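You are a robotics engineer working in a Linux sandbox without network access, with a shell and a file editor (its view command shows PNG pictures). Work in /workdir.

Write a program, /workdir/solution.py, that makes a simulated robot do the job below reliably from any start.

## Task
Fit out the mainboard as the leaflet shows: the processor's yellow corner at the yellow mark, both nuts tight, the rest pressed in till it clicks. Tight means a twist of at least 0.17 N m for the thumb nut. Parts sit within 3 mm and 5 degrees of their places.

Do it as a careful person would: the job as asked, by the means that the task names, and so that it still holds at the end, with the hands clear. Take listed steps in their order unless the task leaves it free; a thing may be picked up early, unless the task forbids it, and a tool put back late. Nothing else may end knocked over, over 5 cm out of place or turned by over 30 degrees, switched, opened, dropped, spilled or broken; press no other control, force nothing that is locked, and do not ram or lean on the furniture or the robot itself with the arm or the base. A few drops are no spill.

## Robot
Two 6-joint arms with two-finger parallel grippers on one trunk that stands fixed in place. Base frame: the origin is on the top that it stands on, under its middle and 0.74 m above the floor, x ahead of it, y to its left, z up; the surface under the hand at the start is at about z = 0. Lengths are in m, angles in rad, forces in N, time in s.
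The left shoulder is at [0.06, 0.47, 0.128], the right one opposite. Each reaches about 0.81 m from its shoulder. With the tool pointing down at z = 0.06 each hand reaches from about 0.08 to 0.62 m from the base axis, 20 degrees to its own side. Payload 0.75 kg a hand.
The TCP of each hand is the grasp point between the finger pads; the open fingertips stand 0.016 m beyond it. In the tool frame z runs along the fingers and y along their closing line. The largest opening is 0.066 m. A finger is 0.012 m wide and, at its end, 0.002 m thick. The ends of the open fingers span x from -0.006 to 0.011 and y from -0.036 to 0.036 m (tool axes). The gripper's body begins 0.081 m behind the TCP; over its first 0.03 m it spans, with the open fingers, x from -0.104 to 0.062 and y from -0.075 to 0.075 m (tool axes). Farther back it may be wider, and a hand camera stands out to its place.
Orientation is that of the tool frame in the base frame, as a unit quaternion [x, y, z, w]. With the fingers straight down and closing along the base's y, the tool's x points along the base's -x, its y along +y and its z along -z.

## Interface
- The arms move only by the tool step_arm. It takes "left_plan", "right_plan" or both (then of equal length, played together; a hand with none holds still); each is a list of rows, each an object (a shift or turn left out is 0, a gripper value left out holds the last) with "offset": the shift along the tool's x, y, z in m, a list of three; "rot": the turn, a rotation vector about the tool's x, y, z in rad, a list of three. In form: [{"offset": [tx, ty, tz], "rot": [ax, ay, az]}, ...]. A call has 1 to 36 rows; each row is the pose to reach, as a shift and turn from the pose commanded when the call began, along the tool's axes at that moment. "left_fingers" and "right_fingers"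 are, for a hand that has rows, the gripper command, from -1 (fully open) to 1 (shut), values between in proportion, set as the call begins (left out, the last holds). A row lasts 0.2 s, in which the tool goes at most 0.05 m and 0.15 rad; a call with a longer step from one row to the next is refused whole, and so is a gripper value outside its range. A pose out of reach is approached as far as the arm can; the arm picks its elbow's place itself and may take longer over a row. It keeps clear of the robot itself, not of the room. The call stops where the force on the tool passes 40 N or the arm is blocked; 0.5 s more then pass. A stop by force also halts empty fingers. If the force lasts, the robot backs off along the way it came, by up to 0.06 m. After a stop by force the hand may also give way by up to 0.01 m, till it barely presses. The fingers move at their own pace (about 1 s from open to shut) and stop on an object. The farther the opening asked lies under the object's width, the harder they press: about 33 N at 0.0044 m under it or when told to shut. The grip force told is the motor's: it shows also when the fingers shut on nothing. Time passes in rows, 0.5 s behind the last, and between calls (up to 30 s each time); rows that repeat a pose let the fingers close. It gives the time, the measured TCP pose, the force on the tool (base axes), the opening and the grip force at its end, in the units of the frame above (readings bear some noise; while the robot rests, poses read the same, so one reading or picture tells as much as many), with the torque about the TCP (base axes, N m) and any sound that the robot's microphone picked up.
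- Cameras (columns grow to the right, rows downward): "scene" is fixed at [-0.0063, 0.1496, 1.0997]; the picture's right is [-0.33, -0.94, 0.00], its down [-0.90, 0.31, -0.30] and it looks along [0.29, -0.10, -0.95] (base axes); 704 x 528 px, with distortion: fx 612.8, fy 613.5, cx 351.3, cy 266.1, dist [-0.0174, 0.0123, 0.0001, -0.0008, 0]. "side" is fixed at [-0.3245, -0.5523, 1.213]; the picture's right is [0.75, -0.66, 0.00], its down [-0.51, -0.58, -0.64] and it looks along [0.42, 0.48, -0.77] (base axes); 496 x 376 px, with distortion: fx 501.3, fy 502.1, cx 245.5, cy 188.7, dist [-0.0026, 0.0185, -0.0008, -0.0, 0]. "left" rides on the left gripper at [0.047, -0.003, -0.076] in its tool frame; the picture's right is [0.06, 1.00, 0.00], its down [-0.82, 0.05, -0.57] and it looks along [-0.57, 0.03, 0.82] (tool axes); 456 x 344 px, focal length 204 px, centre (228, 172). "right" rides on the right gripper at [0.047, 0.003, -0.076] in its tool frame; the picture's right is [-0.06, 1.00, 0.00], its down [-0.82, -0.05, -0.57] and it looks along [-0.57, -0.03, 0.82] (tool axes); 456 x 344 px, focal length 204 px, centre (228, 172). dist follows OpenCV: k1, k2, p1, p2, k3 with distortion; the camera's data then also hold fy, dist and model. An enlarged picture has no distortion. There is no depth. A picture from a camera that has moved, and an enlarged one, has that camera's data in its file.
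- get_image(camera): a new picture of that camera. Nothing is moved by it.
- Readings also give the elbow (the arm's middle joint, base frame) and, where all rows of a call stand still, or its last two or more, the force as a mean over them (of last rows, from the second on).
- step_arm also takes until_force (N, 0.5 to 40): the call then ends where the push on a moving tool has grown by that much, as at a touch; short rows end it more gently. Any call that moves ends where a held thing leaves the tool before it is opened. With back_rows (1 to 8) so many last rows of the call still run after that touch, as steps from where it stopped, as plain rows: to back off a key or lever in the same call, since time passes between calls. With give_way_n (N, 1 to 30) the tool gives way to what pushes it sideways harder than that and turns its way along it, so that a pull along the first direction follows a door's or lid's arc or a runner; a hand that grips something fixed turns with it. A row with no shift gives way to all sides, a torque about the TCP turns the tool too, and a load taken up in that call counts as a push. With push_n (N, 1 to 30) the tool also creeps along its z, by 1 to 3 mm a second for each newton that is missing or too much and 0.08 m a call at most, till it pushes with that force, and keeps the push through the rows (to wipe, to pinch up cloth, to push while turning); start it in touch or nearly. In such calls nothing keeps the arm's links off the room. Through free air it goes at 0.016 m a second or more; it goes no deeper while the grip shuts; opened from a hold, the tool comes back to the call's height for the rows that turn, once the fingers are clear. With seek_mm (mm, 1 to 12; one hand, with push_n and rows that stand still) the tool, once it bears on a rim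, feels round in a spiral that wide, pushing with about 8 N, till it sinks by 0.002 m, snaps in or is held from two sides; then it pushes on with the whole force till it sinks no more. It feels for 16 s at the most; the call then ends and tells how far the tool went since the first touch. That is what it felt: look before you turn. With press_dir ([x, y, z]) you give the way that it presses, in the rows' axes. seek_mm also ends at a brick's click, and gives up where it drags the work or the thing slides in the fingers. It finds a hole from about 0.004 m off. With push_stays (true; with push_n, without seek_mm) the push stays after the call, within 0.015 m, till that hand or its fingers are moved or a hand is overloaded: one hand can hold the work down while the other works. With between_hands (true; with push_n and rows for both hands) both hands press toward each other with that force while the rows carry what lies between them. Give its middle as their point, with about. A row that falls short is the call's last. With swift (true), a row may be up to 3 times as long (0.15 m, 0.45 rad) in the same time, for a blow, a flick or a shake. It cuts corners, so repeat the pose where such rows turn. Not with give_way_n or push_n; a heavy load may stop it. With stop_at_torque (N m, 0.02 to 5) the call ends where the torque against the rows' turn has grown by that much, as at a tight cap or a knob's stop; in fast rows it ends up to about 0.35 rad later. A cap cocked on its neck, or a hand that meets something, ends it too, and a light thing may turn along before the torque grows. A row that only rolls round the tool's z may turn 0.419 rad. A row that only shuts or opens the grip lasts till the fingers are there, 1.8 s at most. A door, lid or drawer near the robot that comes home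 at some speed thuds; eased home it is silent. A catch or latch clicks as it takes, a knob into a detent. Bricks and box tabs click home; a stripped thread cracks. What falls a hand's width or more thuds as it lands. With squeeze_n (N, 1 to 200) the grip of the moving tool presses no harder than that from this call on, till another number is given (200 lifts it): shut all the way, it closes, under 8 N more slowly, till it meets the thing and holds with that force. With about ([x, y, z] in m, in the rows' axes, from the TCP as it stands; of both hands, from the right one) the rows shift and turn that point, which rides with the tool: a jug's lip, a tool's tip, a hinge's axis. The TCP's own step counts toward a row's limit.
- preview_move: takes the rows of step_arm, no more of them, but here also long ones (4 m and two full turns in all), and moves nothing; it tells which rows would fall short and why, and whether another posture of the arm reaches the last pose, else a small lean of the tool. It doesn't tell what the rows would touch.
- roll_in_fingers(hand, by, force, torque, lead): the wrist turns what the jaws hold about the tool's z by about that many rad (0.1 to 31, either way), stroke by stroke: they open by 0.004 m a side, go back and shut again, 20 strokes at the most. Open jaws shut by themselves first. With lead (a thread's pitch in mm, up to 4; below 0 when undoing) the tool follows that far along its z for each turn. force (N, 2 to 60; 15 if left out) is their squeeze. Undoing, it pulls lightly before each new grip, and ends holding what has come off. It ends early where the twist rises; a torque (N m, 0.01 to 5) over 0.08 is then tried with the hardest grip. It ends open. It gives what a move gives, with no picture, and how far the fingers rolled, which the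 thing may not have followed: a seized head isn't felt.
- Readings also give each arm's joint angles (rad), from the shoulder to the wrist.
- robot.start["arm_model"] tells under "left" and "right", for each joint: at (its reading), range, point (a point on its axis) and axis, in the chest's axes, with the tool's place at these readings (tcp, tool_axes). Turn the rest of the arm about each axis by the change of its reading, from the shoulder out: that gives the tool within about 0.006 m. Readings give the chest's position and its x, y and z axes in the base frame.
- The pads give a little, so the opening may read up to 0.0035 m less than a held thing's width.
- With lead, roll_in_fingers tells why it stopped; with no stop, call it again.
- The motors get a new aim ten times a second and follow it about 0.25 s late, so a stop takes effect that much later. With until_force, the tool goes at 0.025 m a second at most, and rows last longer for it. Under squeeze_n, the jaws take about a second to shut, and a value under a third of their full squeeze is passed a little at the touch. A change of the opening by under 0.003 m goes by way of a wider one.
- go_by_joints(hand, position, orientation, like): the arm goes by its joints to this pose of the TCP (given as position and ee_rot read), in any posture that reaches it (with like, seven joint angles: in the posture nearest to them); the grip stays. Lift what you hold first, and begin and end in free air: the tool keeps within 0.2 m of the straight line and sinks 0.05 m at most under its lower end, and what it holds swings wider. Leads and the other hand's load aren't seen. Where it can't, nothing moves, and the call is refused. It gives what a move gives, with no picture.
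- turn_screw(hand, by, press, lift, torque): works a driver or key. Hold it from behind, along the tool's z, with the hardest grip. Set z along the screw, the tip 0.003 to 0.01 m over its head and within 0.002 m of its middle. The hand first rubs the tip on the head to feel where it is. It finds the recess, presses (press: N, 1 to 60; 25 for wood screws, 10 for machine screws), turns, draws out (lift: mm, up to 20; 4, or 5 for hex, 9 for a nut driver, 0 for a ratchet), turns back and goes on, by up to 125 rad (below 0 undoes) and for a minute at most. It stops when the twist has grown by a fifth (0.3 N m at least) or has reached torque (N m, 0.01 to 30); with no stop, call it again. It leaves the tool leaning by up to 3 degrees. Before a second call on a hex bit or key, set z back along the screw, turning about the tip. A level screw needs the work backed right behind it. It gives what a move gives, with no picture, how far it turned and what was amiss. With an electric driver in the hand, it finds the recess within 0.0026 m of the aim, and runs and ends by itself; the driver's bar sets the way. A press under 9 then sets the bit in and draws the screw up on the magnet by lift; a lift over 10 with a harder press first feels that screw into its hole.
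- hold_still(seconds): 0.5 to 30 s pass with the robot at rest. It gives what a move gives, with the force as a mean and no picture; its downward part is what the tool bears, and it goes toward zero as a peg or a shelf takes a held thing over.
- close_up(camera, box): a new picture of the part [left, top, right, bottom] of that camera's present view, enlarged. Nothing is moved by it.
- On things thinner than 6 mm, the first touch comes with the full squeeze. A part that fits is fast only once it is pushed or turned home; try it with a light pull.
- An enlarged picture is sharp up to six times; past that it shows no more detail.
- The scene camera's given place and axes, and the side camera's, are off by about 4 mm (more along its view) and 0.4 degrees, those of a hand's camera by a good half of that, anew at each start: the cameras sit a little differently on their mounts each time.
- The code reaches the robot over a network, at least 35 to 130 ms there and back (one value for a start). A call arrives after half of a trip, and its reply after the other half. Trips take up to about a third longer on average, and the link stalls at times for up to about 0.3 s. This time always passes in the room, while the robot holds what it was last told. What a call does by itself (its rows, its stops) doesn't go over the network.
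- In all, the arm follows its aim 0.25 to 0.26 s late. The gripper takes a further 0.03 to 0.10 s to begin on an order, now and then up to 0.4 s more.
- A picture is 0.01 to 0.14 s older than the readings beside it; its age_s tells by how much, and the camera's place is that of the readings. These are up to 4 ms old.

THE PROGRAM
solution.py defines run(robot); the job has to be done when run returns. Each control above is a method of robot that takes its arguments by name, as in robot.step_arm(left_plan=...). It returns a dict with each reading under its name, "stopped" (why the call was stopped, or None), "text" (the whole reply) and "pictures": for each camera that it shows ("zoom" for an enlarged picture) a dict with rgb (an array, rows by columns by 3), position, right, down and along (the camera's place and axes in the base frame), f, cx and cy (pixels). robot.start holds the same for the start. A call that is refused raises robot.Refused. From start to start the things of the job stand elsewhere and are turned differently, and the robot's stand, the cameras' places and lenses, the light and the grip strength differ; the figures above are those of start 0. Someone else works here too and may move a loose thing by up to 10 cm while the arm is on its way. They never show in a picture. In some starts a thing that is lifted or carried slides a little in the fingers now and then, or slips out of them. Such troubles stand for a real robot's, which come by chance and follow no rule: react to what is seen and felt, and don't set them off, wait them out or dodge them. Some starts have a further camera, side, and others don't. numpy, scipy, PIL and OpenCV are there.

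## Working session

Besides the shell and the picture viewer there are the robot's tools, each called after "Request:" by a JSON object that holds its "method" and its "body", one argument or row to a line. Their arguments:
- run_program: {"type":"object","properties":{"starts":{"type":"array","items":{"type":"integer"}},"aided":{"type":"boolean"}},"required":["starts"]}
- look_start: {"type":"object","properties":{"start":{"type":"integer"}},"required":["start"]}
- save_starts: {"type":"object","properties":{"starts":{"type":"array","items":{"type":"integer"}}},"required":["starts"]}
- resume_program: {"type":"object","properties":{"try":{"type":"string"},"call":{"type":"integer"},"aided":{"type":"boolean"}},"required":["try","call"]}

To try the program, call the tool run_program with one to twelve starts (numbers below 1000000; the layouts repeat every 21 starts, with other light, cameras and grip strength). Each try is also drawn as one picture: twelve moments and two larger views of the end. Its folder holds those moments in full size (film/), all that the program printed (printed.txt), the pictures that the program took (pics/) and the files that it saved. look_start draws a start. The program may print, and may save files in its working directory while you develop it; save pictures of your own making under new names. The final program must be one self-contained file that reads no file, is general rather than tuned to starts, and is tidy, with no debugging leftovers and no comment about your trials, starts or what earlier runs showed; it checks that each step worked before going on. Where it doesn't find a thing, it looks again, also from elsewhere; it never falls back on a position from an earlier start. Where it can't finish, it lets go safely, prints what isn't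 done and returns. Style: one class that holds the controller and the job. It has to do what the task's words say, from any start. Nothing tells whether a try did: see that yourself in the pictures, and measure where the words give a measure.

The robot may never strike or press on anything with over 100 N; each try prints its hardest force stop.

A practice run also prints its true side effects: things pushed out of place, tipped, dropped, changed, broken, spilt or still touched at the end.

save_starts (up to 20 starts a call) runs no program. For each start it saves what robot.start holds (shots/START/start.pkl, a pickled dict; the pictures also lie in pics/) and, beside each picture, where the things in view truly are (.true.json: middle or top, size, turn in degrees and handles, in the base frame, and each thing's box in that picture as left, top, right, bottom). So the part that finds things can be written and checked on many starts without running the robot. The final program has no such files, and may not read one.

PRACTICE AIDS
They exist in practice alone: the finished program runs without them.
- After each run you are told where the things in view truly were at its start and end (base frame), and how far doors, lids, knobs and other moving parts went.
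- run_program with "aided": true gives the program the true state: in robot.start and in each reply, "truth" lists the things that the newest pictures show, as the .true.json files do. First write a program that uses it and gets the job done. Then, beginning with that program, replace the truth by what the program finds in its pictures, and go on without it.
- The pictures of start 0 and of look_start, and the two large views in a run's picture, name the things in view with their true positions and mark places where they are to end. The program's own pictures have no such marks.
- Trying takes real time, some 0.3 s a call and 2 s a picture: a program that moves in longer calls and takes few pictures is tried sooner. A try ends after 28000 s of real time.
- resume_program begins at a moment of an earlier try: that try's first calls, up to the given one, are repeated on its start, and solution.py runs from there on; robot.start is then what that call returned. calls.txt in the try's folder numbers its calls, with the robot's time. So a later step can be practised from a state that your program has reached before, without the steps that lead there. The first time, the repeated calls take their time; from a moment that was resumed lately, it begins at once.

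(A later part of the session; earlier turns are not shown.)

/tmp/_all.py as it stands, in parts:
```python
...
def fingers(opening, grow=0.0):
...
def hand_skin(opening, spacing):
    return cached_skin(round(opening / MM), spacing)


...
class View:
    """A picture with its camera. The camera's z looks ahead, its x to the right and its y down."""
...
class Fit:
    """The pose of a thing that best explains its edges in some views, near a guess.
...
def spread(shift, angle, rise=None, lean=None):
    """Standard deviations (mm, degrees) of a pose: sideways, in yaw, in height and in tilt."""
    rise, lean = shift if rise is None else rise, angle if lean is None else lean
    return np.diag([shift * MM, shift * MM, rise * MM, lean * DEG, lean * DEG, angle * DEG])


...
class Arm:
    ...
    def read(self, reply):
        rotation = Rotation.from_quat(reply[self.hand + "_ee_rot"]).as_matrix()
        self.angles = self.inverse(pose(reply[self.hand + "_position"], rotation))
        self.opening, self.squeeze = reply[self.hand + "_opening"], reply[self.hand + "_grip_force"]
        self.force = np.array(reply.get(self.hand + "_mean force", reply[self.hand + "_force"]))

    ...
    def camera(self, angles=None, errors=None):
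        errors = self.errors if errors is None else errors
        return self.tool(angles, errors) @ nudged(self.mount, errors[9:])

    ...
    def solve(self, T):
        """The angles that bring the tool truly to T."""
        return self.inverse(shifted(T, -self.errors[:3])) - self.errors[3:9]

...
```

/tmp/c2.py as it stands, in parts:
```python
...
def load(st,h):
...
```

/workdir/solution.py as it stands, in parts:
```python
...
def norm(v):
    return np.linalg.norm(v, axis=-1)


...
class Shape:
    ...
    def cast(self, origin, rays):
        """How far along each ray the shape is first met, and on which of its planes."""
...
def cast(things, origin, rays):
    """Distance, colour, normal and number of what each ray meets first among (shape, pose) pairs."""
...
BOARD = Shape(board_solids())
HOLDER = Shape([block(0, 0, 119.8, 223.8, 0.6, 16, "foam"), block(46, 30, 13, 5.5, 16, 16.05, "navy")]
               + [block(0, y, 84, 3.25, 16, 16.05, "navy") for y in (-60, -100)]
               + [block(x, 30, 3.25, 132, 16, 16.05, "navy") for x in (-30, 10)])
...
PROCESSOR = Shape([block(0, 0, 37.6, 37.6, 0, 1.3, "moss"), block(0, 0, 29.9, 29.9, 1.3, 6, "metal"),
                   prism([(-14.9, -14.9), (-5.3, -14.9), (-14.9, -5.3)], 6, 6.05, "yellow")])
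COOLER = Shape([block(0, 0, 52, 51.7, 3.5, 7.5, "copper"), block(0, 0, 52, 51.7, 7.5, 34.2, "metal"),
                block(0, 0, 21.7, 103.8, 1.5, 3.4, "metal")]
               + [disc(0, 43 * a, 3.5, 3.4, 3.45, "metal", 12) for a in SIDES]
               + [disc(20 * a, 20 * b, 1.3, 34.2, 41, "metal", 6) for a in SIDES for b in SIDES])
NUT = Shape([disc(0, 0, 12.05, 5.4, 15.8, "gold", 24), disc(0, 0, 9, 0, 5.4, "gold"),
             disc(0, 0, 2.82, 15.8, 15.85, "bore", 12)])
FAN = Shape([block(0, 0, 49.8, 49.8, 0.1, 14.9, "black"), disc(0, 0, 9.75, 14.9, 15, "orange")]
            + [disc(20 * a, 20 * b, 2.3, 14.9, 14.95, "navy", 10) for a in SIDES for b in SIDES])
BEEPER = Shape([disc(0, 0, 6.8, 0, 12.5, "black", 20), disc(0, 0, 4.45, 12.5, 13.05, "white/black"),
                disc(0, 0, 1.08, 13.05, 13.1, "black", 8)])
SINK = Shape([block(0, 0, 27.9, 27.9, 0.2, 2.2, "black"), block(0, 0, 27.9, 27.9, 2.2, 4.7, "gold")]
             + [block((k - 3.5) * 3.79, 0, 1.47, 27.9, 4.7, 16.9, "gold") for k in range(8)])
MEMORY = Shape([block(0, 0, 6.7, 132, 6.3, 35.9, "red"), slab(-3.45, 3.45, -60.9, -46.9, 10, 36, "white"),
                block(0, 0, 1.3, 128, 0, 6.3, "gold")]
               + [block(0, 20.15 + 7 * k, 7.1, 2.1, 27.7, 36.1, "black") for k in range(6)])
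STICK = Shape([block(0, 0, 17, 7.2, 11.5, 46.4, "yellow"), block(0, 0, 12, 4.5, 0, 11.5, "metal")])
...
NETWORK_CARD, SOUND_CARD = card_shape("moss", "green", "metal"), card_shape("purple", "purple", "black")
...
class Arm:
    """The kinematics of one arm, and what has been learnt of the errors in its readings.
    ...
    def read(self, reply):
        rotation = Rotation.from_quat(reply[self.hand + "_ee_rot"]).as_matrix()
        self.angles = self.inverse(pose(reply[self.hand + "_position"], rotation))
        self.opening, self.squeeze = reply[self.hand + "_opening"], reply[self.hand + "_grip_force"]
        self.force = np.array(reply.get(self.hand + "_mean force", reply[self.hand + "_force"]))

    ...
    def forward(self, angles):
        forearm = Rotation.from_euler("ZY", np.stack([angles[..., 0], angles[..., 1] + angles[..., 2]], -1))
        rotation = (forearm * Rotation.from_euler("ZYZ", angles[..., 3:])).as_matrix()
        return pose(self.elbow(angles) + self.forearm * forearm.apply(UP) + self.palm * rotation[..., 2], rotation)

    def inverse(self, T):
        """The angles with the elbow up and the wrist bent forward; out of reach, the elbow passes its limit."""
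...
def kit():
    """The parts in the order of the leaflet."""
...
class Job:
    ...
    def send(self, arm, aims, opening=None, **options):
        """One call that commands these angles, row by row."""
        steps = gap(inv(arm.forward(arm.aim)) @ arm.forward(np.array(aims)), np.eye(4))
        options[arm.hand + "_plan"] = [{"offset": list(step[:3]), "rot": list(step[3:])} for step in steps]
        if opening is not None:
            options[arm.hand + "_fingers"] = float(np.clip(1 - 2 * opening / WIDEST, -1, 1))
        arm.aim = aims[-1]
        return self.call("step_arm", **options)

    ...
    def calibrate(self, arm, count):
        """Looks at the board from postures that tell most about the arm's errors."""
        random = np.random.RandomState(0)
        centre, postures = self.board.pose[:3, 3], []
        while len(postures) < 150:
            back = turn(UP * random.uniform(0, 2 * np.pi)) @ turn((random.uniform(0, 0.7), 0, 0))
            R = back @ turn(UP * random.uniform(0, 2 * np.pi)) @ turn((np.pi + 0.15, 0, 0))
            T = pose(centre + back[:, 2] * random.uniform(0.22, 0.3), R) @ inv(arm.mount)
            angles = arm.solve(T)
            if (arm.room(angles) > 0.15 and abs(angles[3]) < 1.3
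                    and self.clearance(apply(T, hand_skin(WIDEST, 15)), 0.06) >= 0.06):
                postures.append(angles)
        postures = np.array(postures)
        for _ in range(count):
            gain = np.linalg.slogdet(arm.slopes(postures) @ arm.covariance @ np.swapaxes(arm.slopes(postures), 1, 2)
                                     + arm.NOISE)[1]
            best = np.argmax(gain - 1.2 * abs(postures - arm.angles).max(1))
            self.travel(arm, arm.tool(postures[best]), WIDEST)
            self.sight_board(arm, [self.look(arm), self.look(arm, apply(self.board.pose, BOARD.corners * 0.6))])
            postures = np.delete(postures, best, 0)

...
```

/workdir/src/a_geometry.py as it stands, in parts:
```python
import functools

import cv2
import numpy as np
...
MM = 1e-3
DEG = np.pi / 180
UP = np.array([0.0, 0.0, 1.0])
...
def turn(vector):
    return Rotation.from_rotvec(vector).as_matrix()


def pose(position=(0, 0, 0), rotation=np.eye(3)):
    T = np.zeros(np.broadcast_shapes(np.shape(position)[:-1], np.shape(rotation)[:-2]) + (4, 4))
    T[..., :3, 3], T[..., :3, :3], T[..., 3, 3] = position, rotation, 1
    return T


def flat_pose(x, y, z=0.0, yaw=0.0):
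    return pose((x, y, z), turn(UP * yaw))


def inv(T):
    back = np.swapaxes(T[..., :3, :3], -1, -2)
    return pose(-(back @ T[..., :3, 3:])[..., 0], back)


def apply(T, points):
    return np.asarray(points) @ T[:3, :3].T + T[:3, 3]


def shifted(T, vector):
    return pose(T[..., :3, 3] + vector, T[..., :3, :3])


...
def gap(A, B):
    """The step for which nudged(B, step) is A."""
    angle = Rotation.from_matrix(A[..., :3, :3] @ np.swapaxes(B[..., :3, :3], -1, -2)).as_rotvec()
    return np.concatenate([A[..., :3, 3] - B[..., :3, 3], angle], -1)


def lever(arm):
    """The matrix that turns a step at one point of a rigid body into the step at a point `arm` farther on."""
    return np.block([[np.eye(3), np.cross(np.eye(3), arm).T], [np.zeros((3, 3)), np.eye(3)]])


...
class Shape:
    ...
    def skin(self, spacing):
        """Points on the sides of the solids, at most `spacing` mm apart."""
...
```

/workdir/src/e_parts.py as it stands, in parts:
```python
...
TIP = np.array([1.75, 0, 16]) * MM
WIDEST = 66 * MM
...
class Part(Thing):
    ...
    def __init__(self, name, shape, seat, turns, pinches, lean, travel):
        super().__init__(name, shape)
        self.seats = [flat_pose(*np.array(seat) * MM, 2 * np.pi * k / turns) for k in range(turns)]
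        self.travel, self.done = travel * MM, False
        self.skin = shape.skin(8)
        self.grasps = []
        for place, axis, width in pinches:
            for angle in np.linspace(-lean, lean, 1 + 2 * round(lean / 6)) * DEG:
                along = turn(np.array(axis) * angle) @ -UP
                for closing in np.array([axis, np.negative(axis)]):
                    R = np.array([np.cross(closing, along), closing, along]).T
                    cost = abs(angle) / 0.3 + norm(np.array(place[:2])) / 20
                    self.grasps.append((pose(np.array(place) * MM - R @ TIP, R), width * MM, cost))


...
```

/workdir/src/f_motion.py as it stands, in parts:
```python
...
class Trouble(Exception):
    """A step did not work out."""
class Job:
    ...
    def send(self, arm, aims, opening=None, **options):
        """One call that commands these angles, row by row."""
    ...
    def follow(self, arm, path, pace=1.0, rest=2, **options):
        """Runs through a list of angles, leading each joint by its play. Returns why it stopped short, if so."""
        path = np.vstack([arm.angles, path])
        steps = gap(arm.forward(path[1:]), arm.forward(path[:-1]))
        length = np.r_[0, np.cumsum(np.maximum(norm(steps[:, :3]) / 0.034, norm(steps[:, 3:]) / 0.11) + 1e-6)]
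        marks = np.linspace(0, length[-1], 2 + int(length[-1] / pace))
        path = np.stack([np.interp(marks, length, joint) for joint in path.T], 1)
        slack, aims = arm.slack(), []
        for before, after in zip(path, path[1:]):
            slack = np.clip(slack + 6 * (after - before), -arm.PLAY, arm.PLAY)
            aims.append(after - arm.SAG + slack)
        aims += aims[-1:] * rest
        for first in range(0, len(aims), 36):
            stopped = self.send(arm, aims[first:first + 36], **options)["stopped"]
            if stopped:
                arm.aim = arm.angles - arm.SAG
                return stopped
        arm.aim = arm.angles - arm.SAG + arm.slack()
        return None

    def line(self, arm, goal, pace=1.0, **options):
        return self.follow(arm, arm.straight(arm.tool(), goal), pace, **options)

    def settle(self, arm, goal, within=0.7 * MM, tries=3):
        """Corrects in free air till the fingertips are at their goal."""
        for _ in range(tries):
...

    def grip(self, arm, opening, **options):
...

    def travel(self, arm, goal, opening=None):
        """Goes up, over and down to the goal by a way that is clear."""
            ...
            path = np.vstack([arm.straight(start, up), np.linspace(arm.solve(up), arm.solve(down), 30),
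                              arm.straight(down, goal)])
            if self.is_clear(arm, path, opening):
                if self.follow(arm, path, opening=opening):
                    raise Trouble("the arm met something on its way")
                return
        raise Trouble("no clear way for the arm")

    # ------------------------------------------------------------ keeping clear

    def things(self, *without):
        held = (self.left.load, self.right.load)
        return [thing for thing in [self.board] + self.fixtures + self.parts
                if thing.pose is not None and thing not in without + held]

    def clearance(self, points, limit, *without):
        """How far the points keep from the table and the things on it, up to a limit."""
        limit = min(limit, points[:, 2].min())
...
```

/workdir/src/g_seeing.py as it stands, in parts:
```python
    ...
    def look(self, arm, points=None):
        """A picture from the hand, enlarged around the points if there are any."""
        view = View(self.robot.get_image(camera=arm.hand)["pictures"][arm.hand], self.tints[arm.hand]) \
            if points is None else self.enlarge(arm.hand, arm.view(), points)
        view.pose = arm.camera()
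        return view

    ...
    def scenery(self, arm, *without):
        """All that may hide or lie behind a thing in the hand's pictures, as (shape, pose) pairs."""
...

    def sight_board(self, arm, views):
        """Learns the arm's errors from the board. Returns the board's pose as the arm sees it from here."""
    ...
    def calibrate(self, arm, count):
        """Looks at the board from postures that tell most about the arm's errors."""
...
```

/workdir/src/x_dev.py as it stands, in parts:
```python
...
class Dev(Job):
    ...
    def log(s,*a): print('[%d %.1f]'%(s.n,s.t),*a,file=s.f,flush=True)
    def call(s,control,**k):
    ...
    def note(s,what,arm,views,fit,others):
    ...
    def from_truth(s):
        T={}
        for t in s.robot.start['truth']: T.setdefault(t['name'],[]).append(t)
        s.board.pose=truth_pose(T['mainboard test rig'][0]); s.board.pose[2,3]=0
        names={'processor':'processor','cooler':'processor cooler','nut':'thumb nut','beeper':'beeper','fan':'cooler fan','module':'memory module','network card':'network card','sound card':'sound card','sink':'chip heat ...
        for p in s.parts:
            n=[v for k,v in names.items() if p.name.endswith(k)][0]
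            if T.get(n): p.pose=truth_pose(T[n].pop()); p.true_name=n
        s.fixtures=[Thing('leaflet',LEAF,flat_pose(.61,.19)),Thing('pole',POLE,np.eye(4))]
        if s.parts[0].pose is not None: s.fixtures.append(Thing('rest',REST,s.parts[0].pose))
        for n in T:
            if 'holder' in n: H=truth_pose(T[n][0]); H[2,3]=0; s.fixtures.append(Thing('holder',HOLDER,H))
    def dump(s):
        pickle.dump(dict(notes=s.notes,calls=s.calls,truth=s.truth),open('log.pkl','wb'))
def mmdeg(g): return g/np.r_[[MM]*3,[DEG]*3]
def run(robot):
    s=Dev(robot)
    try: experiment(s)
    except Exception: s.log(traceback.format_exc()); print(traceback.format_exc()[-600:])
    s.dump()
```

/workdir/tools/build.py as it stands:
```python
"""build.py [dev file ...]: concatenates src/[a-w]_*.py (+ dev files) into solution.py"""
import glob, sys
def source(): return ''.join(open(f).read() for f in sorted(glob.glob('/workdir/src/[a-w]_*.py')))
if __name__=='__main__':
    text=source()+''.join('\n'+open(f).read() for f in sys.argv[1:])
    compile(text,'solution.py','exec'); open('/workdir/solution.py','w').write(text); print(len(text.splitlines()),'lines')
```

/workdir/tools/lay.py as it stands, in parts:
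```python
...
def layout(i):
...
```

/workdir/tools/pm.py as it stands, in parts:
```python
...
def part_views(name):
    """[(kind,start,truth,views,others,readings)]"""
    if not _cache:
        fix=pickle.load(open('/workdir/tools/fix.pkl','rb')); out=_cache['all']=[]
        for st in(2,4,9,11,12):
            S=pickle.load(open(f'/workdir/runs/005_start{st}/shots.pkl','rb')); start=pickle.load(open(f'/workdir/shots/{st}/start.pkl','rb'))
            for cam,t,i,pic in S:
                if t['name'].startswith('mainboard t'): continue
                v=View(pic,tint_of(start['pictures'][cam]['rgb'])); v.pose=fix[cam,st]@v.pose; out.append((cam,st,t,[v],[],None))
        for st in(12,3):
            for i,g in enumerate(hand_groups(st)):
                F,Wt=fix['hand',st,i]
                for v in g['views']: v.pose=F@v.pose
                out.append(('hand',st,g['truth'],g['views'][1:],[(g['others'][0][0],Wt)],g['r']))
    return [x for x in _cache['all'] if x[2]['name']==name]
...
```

```bash
cd /workdir; python3 - <<'E'
s=open('/workdir/src/f_motion.py').read()
s=s.replace('''            stopped = self.send(arm, aims[first:first + 36], **options)["stopped"]
''','''            reply = self.send(arm, aims[first:first + 36], **options)
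            stopped = reply["stopped"] or ("out of reach" in reply["text"] and "out of reach")
''')
s=s.replace('''    # ------------------------------------------------------------ keeping clear
''','''    def park(self, arm):
        """Takes the hand out of the way of the work and of the scene camera."""
        side = np.sign(arm.shoulder[1])
        self.travel(arm, pose((0.2, 0.6 * side, 0.3), turn(UP * 0.75 * side) @ turn((0, np.pi, 0))))

    # ------------------------------------------------------------ keeping clear
''')
open('/workdir/src/f_motion.py','w').write(s)
s=open('/workdir/src/g_seeing.py').read()
s=s.replace('''View(self.robot.get_image(camera=arm.hand)["pictures"]''','''View(self.call("get_image", camera=arm.hand)["pictures"]''')
s+='''
    def sight_part(self, arm, part, doubt):
        """Finds a lying part anew from close by. Returns whether it is there."""
        views = [self.look(arm, apply(part.pose, part.surroundings))]
        others = self.scenery(arm, part)
        fit = Fit(views, part.shape, part.pose, doubt, others, 1500)
        self.note(part.name, arm, views, fit, others)
        if fit.score > 0.4:
            part.pose = fit.pose
        return fit.score > 0.4

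    def sight_load(self, arm, views):
        """Finds how the part sits between the fingers. Returns whether it is there."""
        tool = arm.tool()
        doubt = np.diag([2.5 * MM, 1.5 * MM, 2 * MM, 0.6 * DEG, 2.5 * DEG, 0.6 * DEG])
        doubt = lever(tool[:3, :3] @ (arm.grasp[:3, 3] - TIP)) @ np.kron(np.eye(2), tool[:3, :3]) @ doubt
        others = self.scenery(arm, arm.load)
        fit = Fit(views, arm.load.shape, tool @ arm.grasp, doubt, others, 800)
        self.note("held " + arm.load.name, arm, views, fit, others)
        if fit.score > 0.35:
            arm.grasp = inv(tool) @ fit.pose
        return fit.score > 0.35
'''
open('/workdir/src/g_seeing.py','w').write(s)
s=open('/workdir/src/e_parts.py').read()
s=s.replace('''        self.skin = shape.skin(8)
''','''        self.skin = shape.skin(8)
        self.surroundings = np.array(list(itertools.product(*zip(shape.low - 12 * MM, shape.high + 12 * MM))))
''')
open('/workdir/src/e_parts.py','w').write(s)
s=open('/workdir/src/a_geometry.py').read()
s=s.replace('import functools\n','import functools\nimport itertools\n',1)
open('/workdir/src/a_geometry.py','w').write(s)
E
cat > src/h_handling.py <<'E'

    # ------------------------------------------------------------ handling

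    def strain(self, arm, T):
        """How awkward it is to bring the tool down to T; infinite where the arm cannot."""
        angles = arm.solve(np.stack([T, shifted(T, UP * 0.05)]))
        room = arm.room(angles).min(0)
        return np.where(room > 0.04, abs(angles[0, ..., 3]) + abs(angles[0, ..., 5]) / 4 + 0.1 / (room + 0.05), np.inf)

    def elbow_room(self, part, T, width):
        """The opening that keeps the fingers best clear of the part and all else at T, and by how much."""
        openings = np.minimum(width + np.array([16, 12, 8, 5]) * MM, WIDEST)
        clear = [min((opening - width) / 2, self.clearance(apply(T, hand_skin(opening, 5)), 8 * MM, part, part.stand))
                 for opening in openings]
        return openings[np.argmax(clear)], max(clear)

    def choose_grasp(self, arm, part, goals):
        """The best (grasp, width, goal) for taking the part from where it is to one of the goals."""
        grasps, widths, costs = map(np.array, zip(*part.grasps))
        costs = costs + self.strain(arm, part.pose @ grasps)
        costs = np.array([costs + self.strain(arm, goal @ grasps) for goal in goals])
        best, choice = np.inf, None
        for g, k in zip(*np.unravel_index(np.argsort(costs, None)[:150], costs.shape)):
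            if costs[g, k] >= best:
                break
            cost = costs[g, k]
            for T in (part.pose, goals[g]):
                clear = self.elbow_room(part, T @ grasps[k], widths[k])[1]
                cost += max(0, 4 * MM - clear) / (2 * MM) if clear > -1.5 * MM else np.inf
            if cost < best:
                best, choice = cost, (grasps[k], widths[k], goals[g])
        return choice

    def pick(self, arm, part, grasp, width):
        opening = self.elbow_room(part, part.pose @ grasp, width)[0]
        self.travel(arm, shifted(part.pose @ grasp, UP * 0.05), WIDEST)
        if not self.sight_part(arm, part, spread(6, 6, 1.5, 0.5)):
            raise Trouble("it is not where it was seen")
        above = shifted(part.pose @ grasp, UP * (part.shape.high[2] - apply(grasp, TIP)[2] + 6 * MM))
        self.line(arm, above, opening=opening)
        self.sight_part(arm, part, spread(2, 2, 1.5, 0.5))
        self.line(arm, part.pose @ grasp, 0.4)
        self.settle(arm, part.pose @ grasp, 1.0 * MM, 2)
        self.log('at grasp', mmdeg(gap(part.pose @ grasp, arm.tool())))
        self.grip(arm, 0)
        self.log('gripped', arm.opening, arm.squeeze, 'width', width)
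        if arm.opening < width - 6 * MM:
            raise Trouble("the fingers shut on nothing")
        arm.load, arm.grasp = part, inv(arm.tool()) @ part.pose
        self.line(arm, shifted(arm.tool(), UP * 0.05), 0.5)

    def line_up(self, arm, seat, height):
        """Brings the load to this height over its seat, by sight. Returns the seat's pose as the arm sees it."""
        part = arm.load
        self.travel(arm, shifted(self.board.pose @ seat, UP * (height + 0.025)) @ inv(arm.grasp))
        for k in range(2):
            near = apply(arm.tool() @ arm.grasp, part.surroundings)
            views = [self.look(arm), self.look(arm, np.vstack([near, apply(self.board.pose @ seat, part.surroundings)]))]
            old = arm.grasp
            if not self.sight_load(arm, views[1:]):
                raise Trouble("it is no longer in the fingers")
            self.log('grasp change', mmdeg(gap(arm.grasp, old)))
            board = self.sight_board(arm, views)
            if board is None:
                raise Trouble("the board is not where it was seen")
            goal = shifted(board @ seat, UP * height) @ inv(arm.grasp)
            self.log('off', mmdeg(gap(goal, arm.tool())))
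            self.line(arm, goal, 0.5)
            self.settle(arm, goal)
        self.log('off', mmdeg(gap(goal, arm.tool())))
        return board @ seat
E
python3 - <<'E'
s=open('/workdir/src/e_parts.py').read()
s=s.replace("self.travel, self.done = travel * MM, False","self.travel, self.done, self.stand = travel * MM, False, None")
open('/workdir/src/e_parts.py','w').write(s)
s=open('/workdir/src/x_dev.py').read()
s=s.replace("flat_pose(.61,.19)","flat_pose(.59,.2)")
s+='''
def where(s,a,seat): return mmdeg(gap(inv(seat)@a.tool()@a.grasp,np.eye(4)))
def inspect(s,a,part,seat,tag=''):
    """fit board and the seated part from the present place; log the part's offset from its seat"""
    T=s.board.pose@seat; part.pose=T
    v=[s.look(a),s.look(a,apply(T,part.surroundings))]; B=s.sight_board(a,v)
    if B is None: return
    o=[(sh,B@inv(s.board.pose)@P) for sh,P in s.scenery(a,part)[:-1]]+s.scenery(a,part)[-1:]
    f=Fit(v[1:],part.shape,B@seat,spread(2,2,3,2),o,1500); s.note('seated '+part.name,a,v,f,o)
    s.log('SEATED',tag,part.name,mmdeg(gap(inv(B@seat)@f.pose,np.eye(4)))); return f.pose
'''
open('/workdir/src/x_dev.py','w').write(s)
E
cat > /tmp/x1.py <<'E'
def experiment(s):
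    s.from_truth(); a=s.left
    s.park(s.right); s.calibrate(a,6); s.log('errors',a.errors*1e3)
    for p in s.parts:
        if 'nut' in p.name or p.pose is None or abs(p.pose[2,2])<.9: continue
        try:
            c=s.choose_grasp(a,p,[s.board.pose@x for x in p.seats])
            if c is None: s.log('NO GRASP',p.name); continue
            G,w,goal=c; seat=inv(s.board.pose)@goal; s.log('=====',p.name,'tilt',np.degrees(np.arccos(-G[2,2])))
            s.pick(a,p,G,w)
            S=s.line_up(a,seat,p.travel+.004); s.log('hover',where(s,a,S),a.force)
            d=a.tool()[:3,:3].T@-UP
            r=s.send(a,[a.aim]*3,push_n=12,seek_mm=3,press_dir=list(d)); a.aim=a.angles-a.SAG; s.log('seek',where(s,a,S),a.force,a.opening)
            s.call('hold_still',seconds=.5); s.log('after',where(s,a,S),a.force)
            s.sight_load(a,[s.look(a,apply(a.tool()@a.grasp,p.surroundings))]); s.log('seen',where(s,a,S))
            s.grip(a,min(w+.006,WIDEST)); s.log('opened',where(s,a,S),a.force); a.load=None; p.pose=goal
            s.line(a,shifted(a.tool(),UP*.045),.5); s.grip(a,WIDEST); inspect(s,a,p,seat)
        except Trouble as e:
            s.log('TROUBLE',e); 
            if a.load: return
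E
python3 tools/build.py src/x_dev.py /tmp/x1.py
```

```text
989 lines
```

Request:
{"method": "run_program", "body": {
  "starts": [4,0],
  "aided": true
}}

```text
start 4: the program ran to its end; ended at 9 s after 3 calls; force stops 0; side effects: none; picture: runs/014_start4/film.png
truly, at the start (base frame, m): mainboard test rig middle [0.269, 0.185, 0.026], turned -89.0 degrees; processor middle [0.285, 0.343, 0.017], turned -80.0 degrees; processor cooler middle [0.297, 0.481, 0.021], turned -97.0 degrees; thumb nut middle [0.473, 0.323, 0.008], turned -121.0 degrees; thumb nut middle [0.434, 0.432, 0.008], turned 133.0 degrees; cooler fan middle [0.525, 0.468, 0.008], turned 151.0 degrees; memory module middle [0.388, 0.02, 0.028], turned -96.0 degrees; memory module middle [0.384, -0.02, 0.028], turned -96.0 degrees; network card middle [0.296, 0.0, 0.038], turned -96.0 degrees; sound card middle [0.393, -0.106, 0.006], turned -180.0 degrees; chip heat sink middle [0.419, 0.348, 0.008], turned 28.0 degrees; boot stick middle [0.38, -0.055, 0.029], turned -96.0 degrees; beeper middle [0.072, 0.245, 0.007], turned 167.0 degrees; card holder middle [0.355, -0.007, 0.008], turned -96.0 degrees; ball top middle [0.334, -0.145, 0.016], turned -96.0 degrees; small orange button middle [0.395, -0.185, 0.015], turned -90.0 degrees
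truly, at the end (base frame, m): mainboard test rig middle [0.269, 0.185, 0.026], turned -89.0 degrees; processor middle [0.285, 0.343, 0.017], turned -80.0 degrees; processor cooler middle [0.297, 0.481, 0.021], turned -97.0 degrees; thumb nut middle [0.473, 0.323, 0.008], turned -121.0 degrees; thumb nut middle [0.434, 0.432, 0.008], turned 133.0 degrees; cooler fan middle [0.525, 0.468, 0.008], turned 151.0 degrees; memory module middle [0.388, 0.02, 0.028], turned -96.0 degrees; memory module middle [0.384, -0.02, 0.028], turned -96.0 degrees; network card middle [0.296, 0.0, 0.038], turned -96.0 degrees; sound card middle [0.393, -0.106, 0.006], turned -180.0 degrees; chip heat sink middle [0.419, 0.348, 0.008], turned 28.0 degrees; boot stick middle [0.38, -0.055, 0.029], turned -96.0 degrees; beeper middle [0.072, 0.245, 0.007], turned 167.0 degrees; card holder middle [0.355, -0.007, 0.008], turned -96.0 degrees; processor rest middle [0.285, 0.343, 0.007], turned -80.0 degrees; ball top middle [0.334, -0.145, 0.016], turned -96.0 degrees
~~~~^^^^^
  File "solution.py", line 757, in look
    view = View(self.call("get_image", camera=arm.hand)["pictures"][arm.hand], self.tints[arm.hand]) \
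                ~~~~~~~~~^^^^^^^^^^^^^^^^^^^^^^^^^^^^^^
  File "solution.py", line 930, in call
    r=super().call(control,**k)
  File "solution.py", line 654, in call
    self.left.read(reply), self.right.read(reply)
    ~~~~~~~~~~~~~~^^^^^^^
  File "solution.py", line 495, in read
    rotation = Rotation.from_quat(reply[self.hand + "_ee_rot"]).as_matrix()
                                  ~~~~~^^^^^^^^^^^^^^^^^^^^^^^
KeyError: 'left_ee_rot'

start 0: the program ran to its end; ended at 6 s after 3 calls; force stops 0; side effects: none; picture: runs/014_start0/film.png
truly, at the start (base frame, m): mainboard test rig middle [0.294, 0.184, 0.026], turned -88.0 degrees; processor middle [0.292, 0.332, 0.017], turned -93.0 degrees; processor cooler middle [0.211, 0.444, 0.021], turned -27.0 degrees; thumb nut middle [0.429, 0.348, 0.008], turned 150.0 degrees; thumb nut middle [0.441, 0.222, 0.008], turned -19.0 degrees; cooler fan middle [0.077, 0.227, 0.008], turned -102.0 degrees; memory module middle [0.375, -0.025, 0.028], turned -98.0 degrees; memory module middle [0.369, -0.064, 0.028], turned -98.0 degrees; network card middle [0.11, -0.067, 0.006], turned -9.0 degrees; sound card middle [0.336, 0.05, 0.01], turned -10.0 degrees; chip heat sink middle [0.381, 0.411, 0.008], turned -124.0 degrees; boot stick middle [0.364, -0.1, 0.029], turned -98.0 degrees; beeper middle [0.209, 0.362, 0.007], turned 166.0 degrees; arcade stick case middle [0.28, -0.44, 0.026], turned -90.0 degrees; leaflet middle [0.579, -0.44, 0.133], turned -90.0 degrees; shaft sleeve middle [0.345, -0.25, 0.016], turned -90.0 degrees
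truly, at the end (base frame, m): mainboard test rig middle [0.294, 0.184, 0.026], turned -88.0 degrees; processor middle [0.292, 0.332, 0.017], turned -93.0 degrees; processor cooler middle [0.211, 0.444, 0.021], turned -27.0 degrees; thumb nut middle [0.429, 0.348, 0.008], turned 150.0 degrees; thumb nut middle [0.441, 0.222, 0.008], turned -19.0 degrees; cooler fan middle [0.077, 0.227, 0.008], turned -102.0 degrees; memory module middle [0.375, -0.025, 0.028], turned -98.0 degrees; memory module middle [0.369, -0.064, 0.028], turned -98.0 degrees; network card middle [0.11, -0.067, 0.006], turned -9.0 degrees; sound card middle [0.336, 0.05, 0.01], turned -10.0 degrees; chip heat sink middle [0.381, 0.411, 0.008], turned -124.0 degrees; boot stick middle [0.364, -0.1, 0.029], turned -98.0 degrees; beeper middle [0.209, 0.362, 0.007], turned 166.0 degrees; card holder middle [0.341, -0.05, 0.008], turned -98.0 degrees; arcade stick case middle [0.28, -0.44, 0.026], turned -90.0 degrees; leaflet middle [0.576, 0.236, 0.133], turned -89.0 degrees
~~~~^^^^^
  File "solution.py", line 757, in look
    view = View(self.call("get_image", camera=arm.hand)["pictures"][arm.hand], self.tints[arm.hand]) \
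                ~~~~~~~~~^^^^^^^^^^^^^^^^^^^^^^^^^^^^^^
  File "solution.py", line 930, in call
    r=super().call(control,**k)
  File "solution.py", line 654, in call
    self.left.read(reply), self.right.read(reply)
    ~~~~~~~~~~~~~~^^^^^^^
  File "solution.py", line 495, in read
    rotation = Rotation.from_quat(reply[self.hand + "_ee_rot"]).as_matrix()
                                  ~~~~~^^^^^^^^^^^^^^^^^^^^^^^
KeyError: 'left_ee_rot'
```

```bash
cd /workdir; sed -i 's/View(self.call("get_image", camera=arm.hand)/View(self.robot.get_image(camera=arm.hand)/' src/g_seeing.py; sed -i 's/print(traceback.format_exc()\[-600:\])/print("CRASH")/; s/flat_pose(.59,.2)/flat_pose(.58,.23)/' src/x_dev.py; python3 tools/build.py src/x_dev.py /tmp/x1.py
```

```text
989 lines
```

Request:
{"method": "run_program", "body": {
  "starts": [4,0],
  "aided": true
}}

```text
start 4: the program ran to its end; ended at 37 s after 20 calls; force stops 0; side effects: none; picture: runs/015_start4/film.png
truly, at the start (base frame, m): mainboard test rig middle [0.269, 0.185, 0.026], turned -89.0 degrees; processor middle [0.285, 0.343, 0.017], turned -80.0 degrees; processor cooler middle [0.297, 0.481, 0.021], turned -97.0 degrees; thumb nut middle [0.473, 0.323, 0.008], turned -121.0 degrees; thumb nut middle [0.434, 0.432, 0.008], turned 133.0 degrees; cooler fan middle [0.525, 0.468, 0.008], turned 151.0 degrees; memory module middle [0.388, 0.02, 0.028], turned -96.0 degrees; memory module middle [0.384, -0.02, 0.028], turned -96.0 degrees; network card middle [0.296, 0.0, 0.038], turned -96.0 degrees; sound card middle [0.393, -0.106, 0.006], turned -180.0 degrees; chip heat sink middle [0.419, 0.348, 0.008], turned 28.0 degrees; boot stick middle [0.38, -0.055, 0.029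], turned -96.0 degrees; beeper middle [0.072, 0.245, 0.007], turned 167.0 degrees; card holder middle [0.355, -0.007, 0.008], turned -96.0 degrees; ball top middle [0.334, -0.145, 0.016], turned -96.0 degrees; small orange button middle [0.395, -0.185, 0.015], turned -90.0 degrees
truly, at the end (base frame, m): mainboard test rig middle [0.269, 0.185, 0.026], turned -89.0 degrees; processor middle [0.285, 0.343, 0.017], turned -80.0 degrees; processor cooler middle [0.297, 0.481, 0.021], turned -97.0 degrees; thumb nut middle [0.473, 0.323, 0.008], turned -121.0 degrees; thumb nut middle [0.434, 0.432, 0.008], turned 133.0 degrees; cooler fan middle [0.525, 0.468, 0.008], turned 151.0 degrees; memory module middle [0.388, 0.02, 0.028], turned -96.0 degrees; memory module middle [0.384, -0.02, 0.028], turned -96.0 degrees; network card middle [0.296, 0.0, 0.038], turned -96.0 degrees; sound card middle [0.393, -0.106, 0.006], turned -180.0 degrees; chip heat sink middle [0.419, 0.348, 0.008], turned 28.0 degrees; boot stick middle [0.38, -0.055, 0.029], turned -96.0 degrees; beeper middle [0.072, 0.245, 0.007], turned 167.0 degrees; processor rest middle [0.285, 0.343, 0.007], turned -80.0 degrees; card holder middle [0.355, -0.007, 0.008], turned -96.0 degrees; arcade stick case middle [0.33, -0.44, 0.026], turned -90.0 degrees
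CRASH

start 0: the program ran to its end; ended at 28 s after 19 calls; force stops 0; side effects: none; picture: runs/015_start0/film.png
truly, at the start (base frame, m): mainboard test rig middle [0.294, 0.184, 0.026], turned -88.0 degrees; processor middle [0.292, 0.332, 0.017], turned -93.0 degrees; processor cooler middle [0.211, 0.444, 0.021], turned -27.0 degrees; thumb nut middle [0.429, 0.348, 0.008], turned 150.0 degrees; thumb nut middle [0.441, 0.222, 0.008], turned -19.0 degrees; cooler fan middle [0.077, 0.227, 0.008], turned -102.0 degrees; memory module middle [0.375, -0.025, 0.028], turned -98.0 degrees; memory module middle [0.369, -0.064, 0.028], turned -98.0 degrees; network card middle [0.11, -0.067, 0.006], turned -9.0 degrees; sound card middle [0.336, 0.05, 0.01], turned -10.0 degrees; chip heat sink middle [0.381, 0.411, 0.008], turned -124.0 degrees; boot stick middle [0.364, -0.1, 0.029], turned -98.0 degrees; beeper middle [0.209, 0.362, 0.007], turned 166.0 degrees; arcade stick case middle [0.28, -0.44, 0.026], turned -90.0 degrees; leaflet middle [0.579, -0.44, 0.133], turned -90.0 degrees; shaft sleeve middle [0.345, -0.25, 0.016], turned -90.0 degrees
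truly, at the end (base frame, m): mainboard test rig middle [0.294, 0.184, 0.026], turned -88.0 degrees; processor middle [0.292, 0.332, 0.017], turned -93.0 degrees; processor cooler middle [0.211, 0.444, 0.021], turned -27.0 degrees; thumb nut middle [0.429, 0.348, 0.008], turned 150.0 degrees; thumb nut middle [0.441, 0.222, 0.008], turned -19.0 degrees; cooler fan middle [0.077, 0.227, 0.008], turned -102.0 degrees; memory module middle [0.375, -0.025, 0.028], turned -98.0 degrees; memory module middle [0.369, -0.064, 0.028], turned -98.0 degrees; network card middle [0.11, -0.067, 0.006], turned -9.0 degrees; sound card middle [0.336, 0.05, 0.01], turned -10.0 degrees; chip heat sink middle [0.381, 0.411, 0.008], turned -124.0 degrees; boot stick middle [0.364, -0.1, 0.029], turned -98.0 degrees; beeper middle [0.209, 0.362, 0.007], turned 166.0 degrees; processor rest middle [0.292, 0.332, 0.007], turned -93.0 degrees; card holder middle [0.341, -0.05, 0.008], turned -98.0 degrees; leaflet middle [0.576, 0.236, 0.133], turned -89.0 degrees
CRASH
```

```bash
cd /workdir; tail -12 runs/015_start0/log.txt | cut -c1-200
```

```text
  File "solution.py", line 842, in strain
    angles = arm.solve(np.stack([T, shifted(T, UP * 0.05)]))
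  File "solution.py", line 536, in solve
    return self.inverse(shifted(T, -self.errors[:3])) - self.errors[3:9]
           ~~~~~~~~~~~~^^^^^^^^^^^^^^^^^^^^^^^^^^^^^^
  File "solution.py", line 516, in inverse
    forearm = Rotation.from_euler("ZY", np.stack([waist, pitch + bend], -1)).as_matrix()
              ~~~~~~~~~~~~~~~~~~~^^^^^^^^^^^^^^^^^^^^^^^^^^^^^^^^^^^^^^^^^^^
  File "scipy/spatial/transform/_rotation.pyx", line 1428, in scipy.spatial.transform._rotation.Rotation.from_euler
  File "scipy/spatial/transform/_rotation.pyx", line 541, in scipy.spatial.transform._rotation._format_angles
ValueError: Expected `angles` to be at most 2-dimensional with width equal to number of axes specified, got (2, 10, 2) for shape
```

```bash
cd /workdir; python3 - <<'E'
s=open('/workdir/src/h_handling.py').read()
s=s.replace('''        angles = arm.solve(np.stack([T, shifted(T, UP * 0.05)]))
        room = arm.room(angles).min(0)
        return np.where(room > 0.04, abs(angles[0, ..., 3]) + abs(angles[0, ..., 5]) / 4 + 0.1 / (room + 0.05), np.inf)
''','''        angles = arm.solve(T)
        room = np.minimum(arm.room(angles), arm.room(arm.solve(shifted(T, UP * 0.05))))
        return np.where(room > 0.04, abs(angles[..., 3]) + abs(angles[..., 5]) / 4 + 0.1 / (abs(room) + 0.05), np.inf)
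''')
open('/workdir/src/h_handling.py','w').write(s)
E
cat > tools/mock.py <<'E'
"""mock.py start... : runs solution.py against a kinematic stand-in (oracle vision, no physics); for logic and planning only"""
import sys, os, pickle, time, glob, json, numpy as np
sys.path.insert(0,'/workdir/tools'); from lay import layout
src=open('/workdir/solution.py').read(); G={'__name__':'sol'}; exec(compile(src,'/workdir/solution.py','exec'),G); globals().update({k:v for k,v in G.items() if k!='__name__'})
SH={'processor':PROCESSOR,'processor cooler':COOLER,'thumb nut':NUT,'beeper':BEEPER,'cooler fan':FAN,'memory module':MEMORY,'network card':NETWORK_CARD,'sound card':SOUND_CARD,'chip heat sink':SINK,'boot stick':STICK,'mainboard test rig':BOARD,'card holder':HOLDER}
def tpose(t):
    R=turn(UP*t['yaw']*DEG)@turn([t['tilt']*DEG,0,0]); return pose(np.array(t['centre'])-R@[0,0,t['size'][2]/2],R)
class Mock:
    class Refused(Exception): pass
    def __init__(s,i):
        s.start=pickle.load(open(f'/workdir/shots/{i}/start.pkl','rb')); s.start['truth']=layout(i); s.t=0; s.n=0
        s.arm={h:Arm(h,s.start) for h in('left','right')}; s.T={h:a.forward(a.angles) for h,a in s.arm.items()}; s.open={h:.066 for h in s.arm}; s.held={h:None for h in s.arm}
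        s.things=[[SH[t['name']],tpose(t),t['name']] for t in s.start['truth'] if t['name'] in SH]
        s.board=[x for x in s.things if x[0] is BOARD][0]; s.board[1][2,3]=0
    def reply(s,text='',stopped=None):
        r={'time':s.t,'stopped':stopped,'text':text}
        for h,T in s.T.items():
            r.update({h+'_position':list(T[:3,3]),h+'_ee_rot':list(Rotation.from_matrix(T[:3,:3]).as_quat()),h+'_opening':s.open[h],h+'_grip_force':30*bool(s.held[h]),h+'_force':[0,0,0],h+'_torque':[0,0,0]})
        return r
    def put(s,h,T):
        s.T[h]=T
        if s.held[h]: s.held[h][0][1]=T@s.held[h][1]
    def fingers(s,h,o):
        T=s.T[h]
        if s.held[h]:
            if o>s.open[h]: s.held[h]=None; s.open[h]=o
            return
        for x in s.things:
            if x[0] in(BOARD,HOLDER): continue
            L=inv(x[1])@T; w=0
            for dz in(.012,.008):
              for sg in(1,-1):
                far,_=x[0].cast(apply(L,[.002,sg*s.open[h]/2,dz]),np.array([L[:3,:3]@[0,-sg,0]]))
                if far[0]<s.open[h]: w=max(w,2*(s.open[h]/2-far[0]))
            if w>o: s.open[h]=w; s.held[h]=(x,inv(T)@x[1]); return
        s.open[h]=o
    def step_arm(s,**k):
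        text=''; stopped=None
        for h in s.arm:
            rows=k.get(h+'_plan')
            if not rows: continue
            if not 1<=len(rows)<=36: raise s.Refused('rows')
            if h+'_fingers' in k: s.fingers(h,.033*(1-k[h+'_fingers']))
            T0=s.T[h]; prev=T0; m=3 if k.get('swift') else 1
            for row in rows:
                A=pose(k.get('about',(0,0,0))); T=T0@A@pose(row.get('offset',(0,0,0)),turn(row.get('rot',(0,0,0))))@inv(A); g=gap(inv(prev)@T,np.eye(4))
                if norm(g[:3])>.05*m or (norm(g[3:])>.15*m and not(norm(g[3:5])<1e-3 and abs(g[5])<.419)): raise s.Refused('long step %s'%g)
                a=s.arm[h]; q=a.inverse(T)
                if (q<a.low).any() or (q>a.high).any() or norm(gap(a.forward(q),T))>1e-3: text='out of reach %s'%q; break
                s.put(h,T); prev=T; s.t+=.2
            if 'push_n' in k: text+=s.push(h)
            if 'until_force' in k: stopped='touch'
        s.t+=.6; return s.reply(text,stopped)
    def push(s,h):
        if s.held[h]:
            P=s.held[h][0][1]
            for p in kit():
                S=s.board[1]@p.seats[0]
                if p.shape is s.held[h][0][0] and norm((S-P)[:2,3])<.004: s.put(h,shifted(s.T[h],UP*(S[2,3]-P[2,3]))); break
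        return 'click'
    def hold_still(s,seconds): s.t+=seconds; return s.reply()
    def roll_in_fingers(s,hand,**k): s.t+=5; s.held[hand]=None; s.open[hand]=.032; return s.reply('the twist rose')
    def pic(s,camera):
        p=dict(s.start['pictures'][camera])
        if camera in s.arm: C=s.T[camera]@s.arm[camera].mount; p.update(position=C[:3,3],right=C[:3,0],down=C[:3,1],along=C[:3,2])
        return p
    def get_image(s,camera): return {'pictures':{camera:s.pic(camera)}}
    def close_up(s,camera,box): return {'pictures':{'zoom':s.pic(camera)}}
def play(i):
    m=Mock(i)
    class Oracle:
        def __init__(s,views,shape,guess,spread,others=(),tries=0):
            c=[x[1] for x in m.things if x[0] is shape and norm((x[1]-guess)[:3,3])<.03]; s.pose=guess; s.score=.8*bool(c); s.count=99; s.surprise=0; s.covariance=np.diag([.2*MM]*3+[.2*DEG]*3)**2
            if c:
                T=min(c,key=lambda T:norm((T-guess)[:3,3])); n={NUT:12,BEEPER:12,FAN:4,SINK:2,COOLER:2,STICK:2}.get(shape,1)
                s.pose=min((T@flat_pose(0,0,0,2*np.pi*k/n) for k in range(n)),key=lambda T:norm(gap(T,guess)[3:]))
    G['Fit']=Oracle; G['MOCK']=m; os.makedirs(f'/tmp/mock{i}',exist_ok=True); os.chdir(f'/tmp/mock{i}'); t=time.time(); G['run'](m)
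    print('mock',i,'sim %.0f s, cpu %.0f s'%(m.t,time.time()-t)); return m
if __name__=='__main__':
    for i in sys.argv[1:]: play(int(i))
E
sed -i 's/^    def dump(s):/    def dump(s):\n        if "MOCK" in globals(): return/' src/x_dev.py
python3 tools/build.py src/x_dev.py /tmp/x1.py; OMP_NUM_THREADS=1 python3 tools/mock.py 0 4; grep -vE "fit |off|grasp change|after|seen|opened|at grasp" /tmp/mock0/log.txt | cut -c1-140 | head -50
```

```text
990 lines
mock 0 sim 245 s, cpu 4 s
mock 4 sim 138 s, cpu 3 s
[19 22.6] errors [0. 0. 0. 0. 0. 0. 0. 0. 0. 0. 0. 0. 0. 0. 0.]
[19 22.6] ===== processor tilt 0.0
[25 32.0] gripped 0.03113606213281119 30 width 0.0376
[25 32.0] TROUBLE the fingers shut on nothing
[25 32.0] ===== cooler tilt 0.0
[31 43.6] gripped 0.052199772917654534 30 width 0.052000000000000005
[45 58.0] hover [ 1.92 -0.71 33.81  0.34 -0.42 -0.59] [0 0 0]
[46 59.2]   reply step_arm None | click
[46 59.2] seek [ 1.92 -0.71 -0.    0.34 -0.42 -0.59] [0 0 0] 0.052199772917654534
[53 63.3] SEATED  cooler [ 1.92 -0.71  0.    0.34 -0.42 -0.59]
[53 63.3] ===== beeper tilt 0.0
[61 72.3] gripped 0.013740351868894697 30 width 0.0136
[75 86.5] hover [-3.87  3.57 16.82  0.65  1.06 -0.01] [0 0 0]
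[76 87.7]   reply step_arm None | click
[76 87.7] seek [-3.87  3.57 16.82  0.65  1.06 -0.01] [0 0 0] 0.013740351868894697
[83 92.4] SEATED  beeper [-3.87  3.57 16.82  0.65  1.06 -0.01]
[83 92.4] ===== fan tilt 0.0
[91 102.2] gripped 0.05275688503498298 30 width 0.0498
[105 116.4] hover [ 2.93  3.8  20.3   0.97 -0.96  0.1 ] [0 0 0]
[106 117.6]   reply step_arm None | click
[106 117.6] seek [ 2.93  3.8  20.3   0.97 -0.96  0.1 ] [0 0 0] 0.05275688503498298
[113 121.7] SEATED  fan [ 2.93  3.8  20.3   0.97 -0.96  0.1 ]
[113 121.7] ===== first memory module tilt 23.999999999999975
[121 131.7] gripped 0.009074629514476542 30 width 0.0067
[135 145.7] hover [ 4.54  3.5  20.75  0.65 -1.23 -0.02] [0 0 0]
[136 146.9]   reply step_arm None | click
[136 146.9] seek [ 4.54  3.5  20.75  0.65 -1.23 -0.02] [0 0 0] 0.009074629514476542
[143 151.8] SEATED  first memory module [ 4.54  3.5  20.75  0.65 -1.23 -0.02]
[143 151.8] ===== second memory module tilt 12.000000000000018
[151 160.2] gripped 0.010635796063163432 30 width 0.0067
[165 173.6] hover [ 3.55  3.62 20.22  0.61 -1.11  0.1 ] [0 0 0]
[166 174.8]   reply step_arm None | click
[166 174.8] seek [ 3.55  3.62 20.22  0.61 -1.11  0.1 ] [0 0 0] 0.010635796063163432
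[173 179.7] SEATED  second memory module [ 3.55  3.62 20.22  0.61 -1.11  0.1 ]
[173 179.7] ===== heat sink tilt 0.0
[181 189.3] gripped 0.028458077936189402 30 width 0.027899999999999998
[195 204.7] hover [ 2.17 -0.62 12.34  0.29 -0.74 -0.21] [0 0 0]
[196 205.9]   reply step_arm None | click
[196 205.9] seek [ 2.17 -0.62  0.    0.29 -0.74 -0.21] [0 0 0] 0.028458077936189402
[203 210.4] SEATED  heat sink [ 2.17 -0.62  0.    0.29 -0.74 -0.21]
[203 210.4] ===== boot stick tilt 29.999999999999993
[211 220.6] gripped 0.010895271607192657 30 width 0.007200000000000001
[225 239.4] hover [-3.17  1.29 22.73 -0.12  1.01 -0.19] [0 0 0]
[226 240.6]   reply step_arm None | click
[226 240.6] seek [-3.17  1.29  0.   -0.12  1.01 -0.19] [0 0 0] 0.010895271607192657
[233 245.5] SEATED  boot stick [-3.17  1.29  0.   -0.12  1.01 -0.19]
```

```bash
cd /workdir; python3 - <<'E'
s=open('tools/mock.py').read()
s=s.replace("        s.things=[[","        s.cmd={h:a.forward(a.angles-a.SAG) for h,a in s.arm.items()}\n        s.things=[[")
s=s.replace("T0=s.T[h]; prev=T0","T0=s.cmd[h]; prev=T0")
s=s.replace("s.put(h,T); prev=T; s.t+=.2","s.cmd[h]=T; s.put(h,a.forward(np.clip(a.inverse(s.T[h]),q+a.SAG-a.PLAY,q+a.SAG+a.PLAY))); prev=T; s.t+=.2")
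s=s.replace("s.put(h,shifted(s.T[h],UP*(S[2,3]-P[2,3]))); break","s.put(h,shifted(s.T[h],UP*(S[2,3]-P[2,3]))); a=s.arm[h]; s.cmd[h]=a.forward(a.inverse(s.T[h])-a.SAG); break")
open('tools/mock.py','w').write(s)
E
OMP_NUM_THREADS=1 python3 tools/mock.py 0 4; grep -E "===|TROU|NO |Error|SEATED" /tmp/mock4/log.txt | cut -c1-140 | head -30
```

```text
mock 0 sim 182 s, cpu 4 s
mock 4 sim 111 s, cpu 3 s
[20 31.8] ===== processor tilt 0.0
[26 41.6] TROUBLE the fingers shut on nothing
[26 41.6] ===== cooler tilt 0.0
[48 62.9] SEATED  cooler [-0.  0.  0.  0.  0. -0.]
[48 62.9] ===== beeper tilt 0.0
[70 83.2] SEATED  beeper [-0. -0.  0. -0.  0. -0.]
[70 83.2] NO GRASP fan
[70 83.2] ===== first memory module tilt 12.000000000000018
[92 103.1] SEATED  first memory module [ 0.  0.  0.  0.  0. -0.]
[92 103.1] ===== second memory module tilt 0.0
[99 110.9] TROUBLE no clear way for the arm
```

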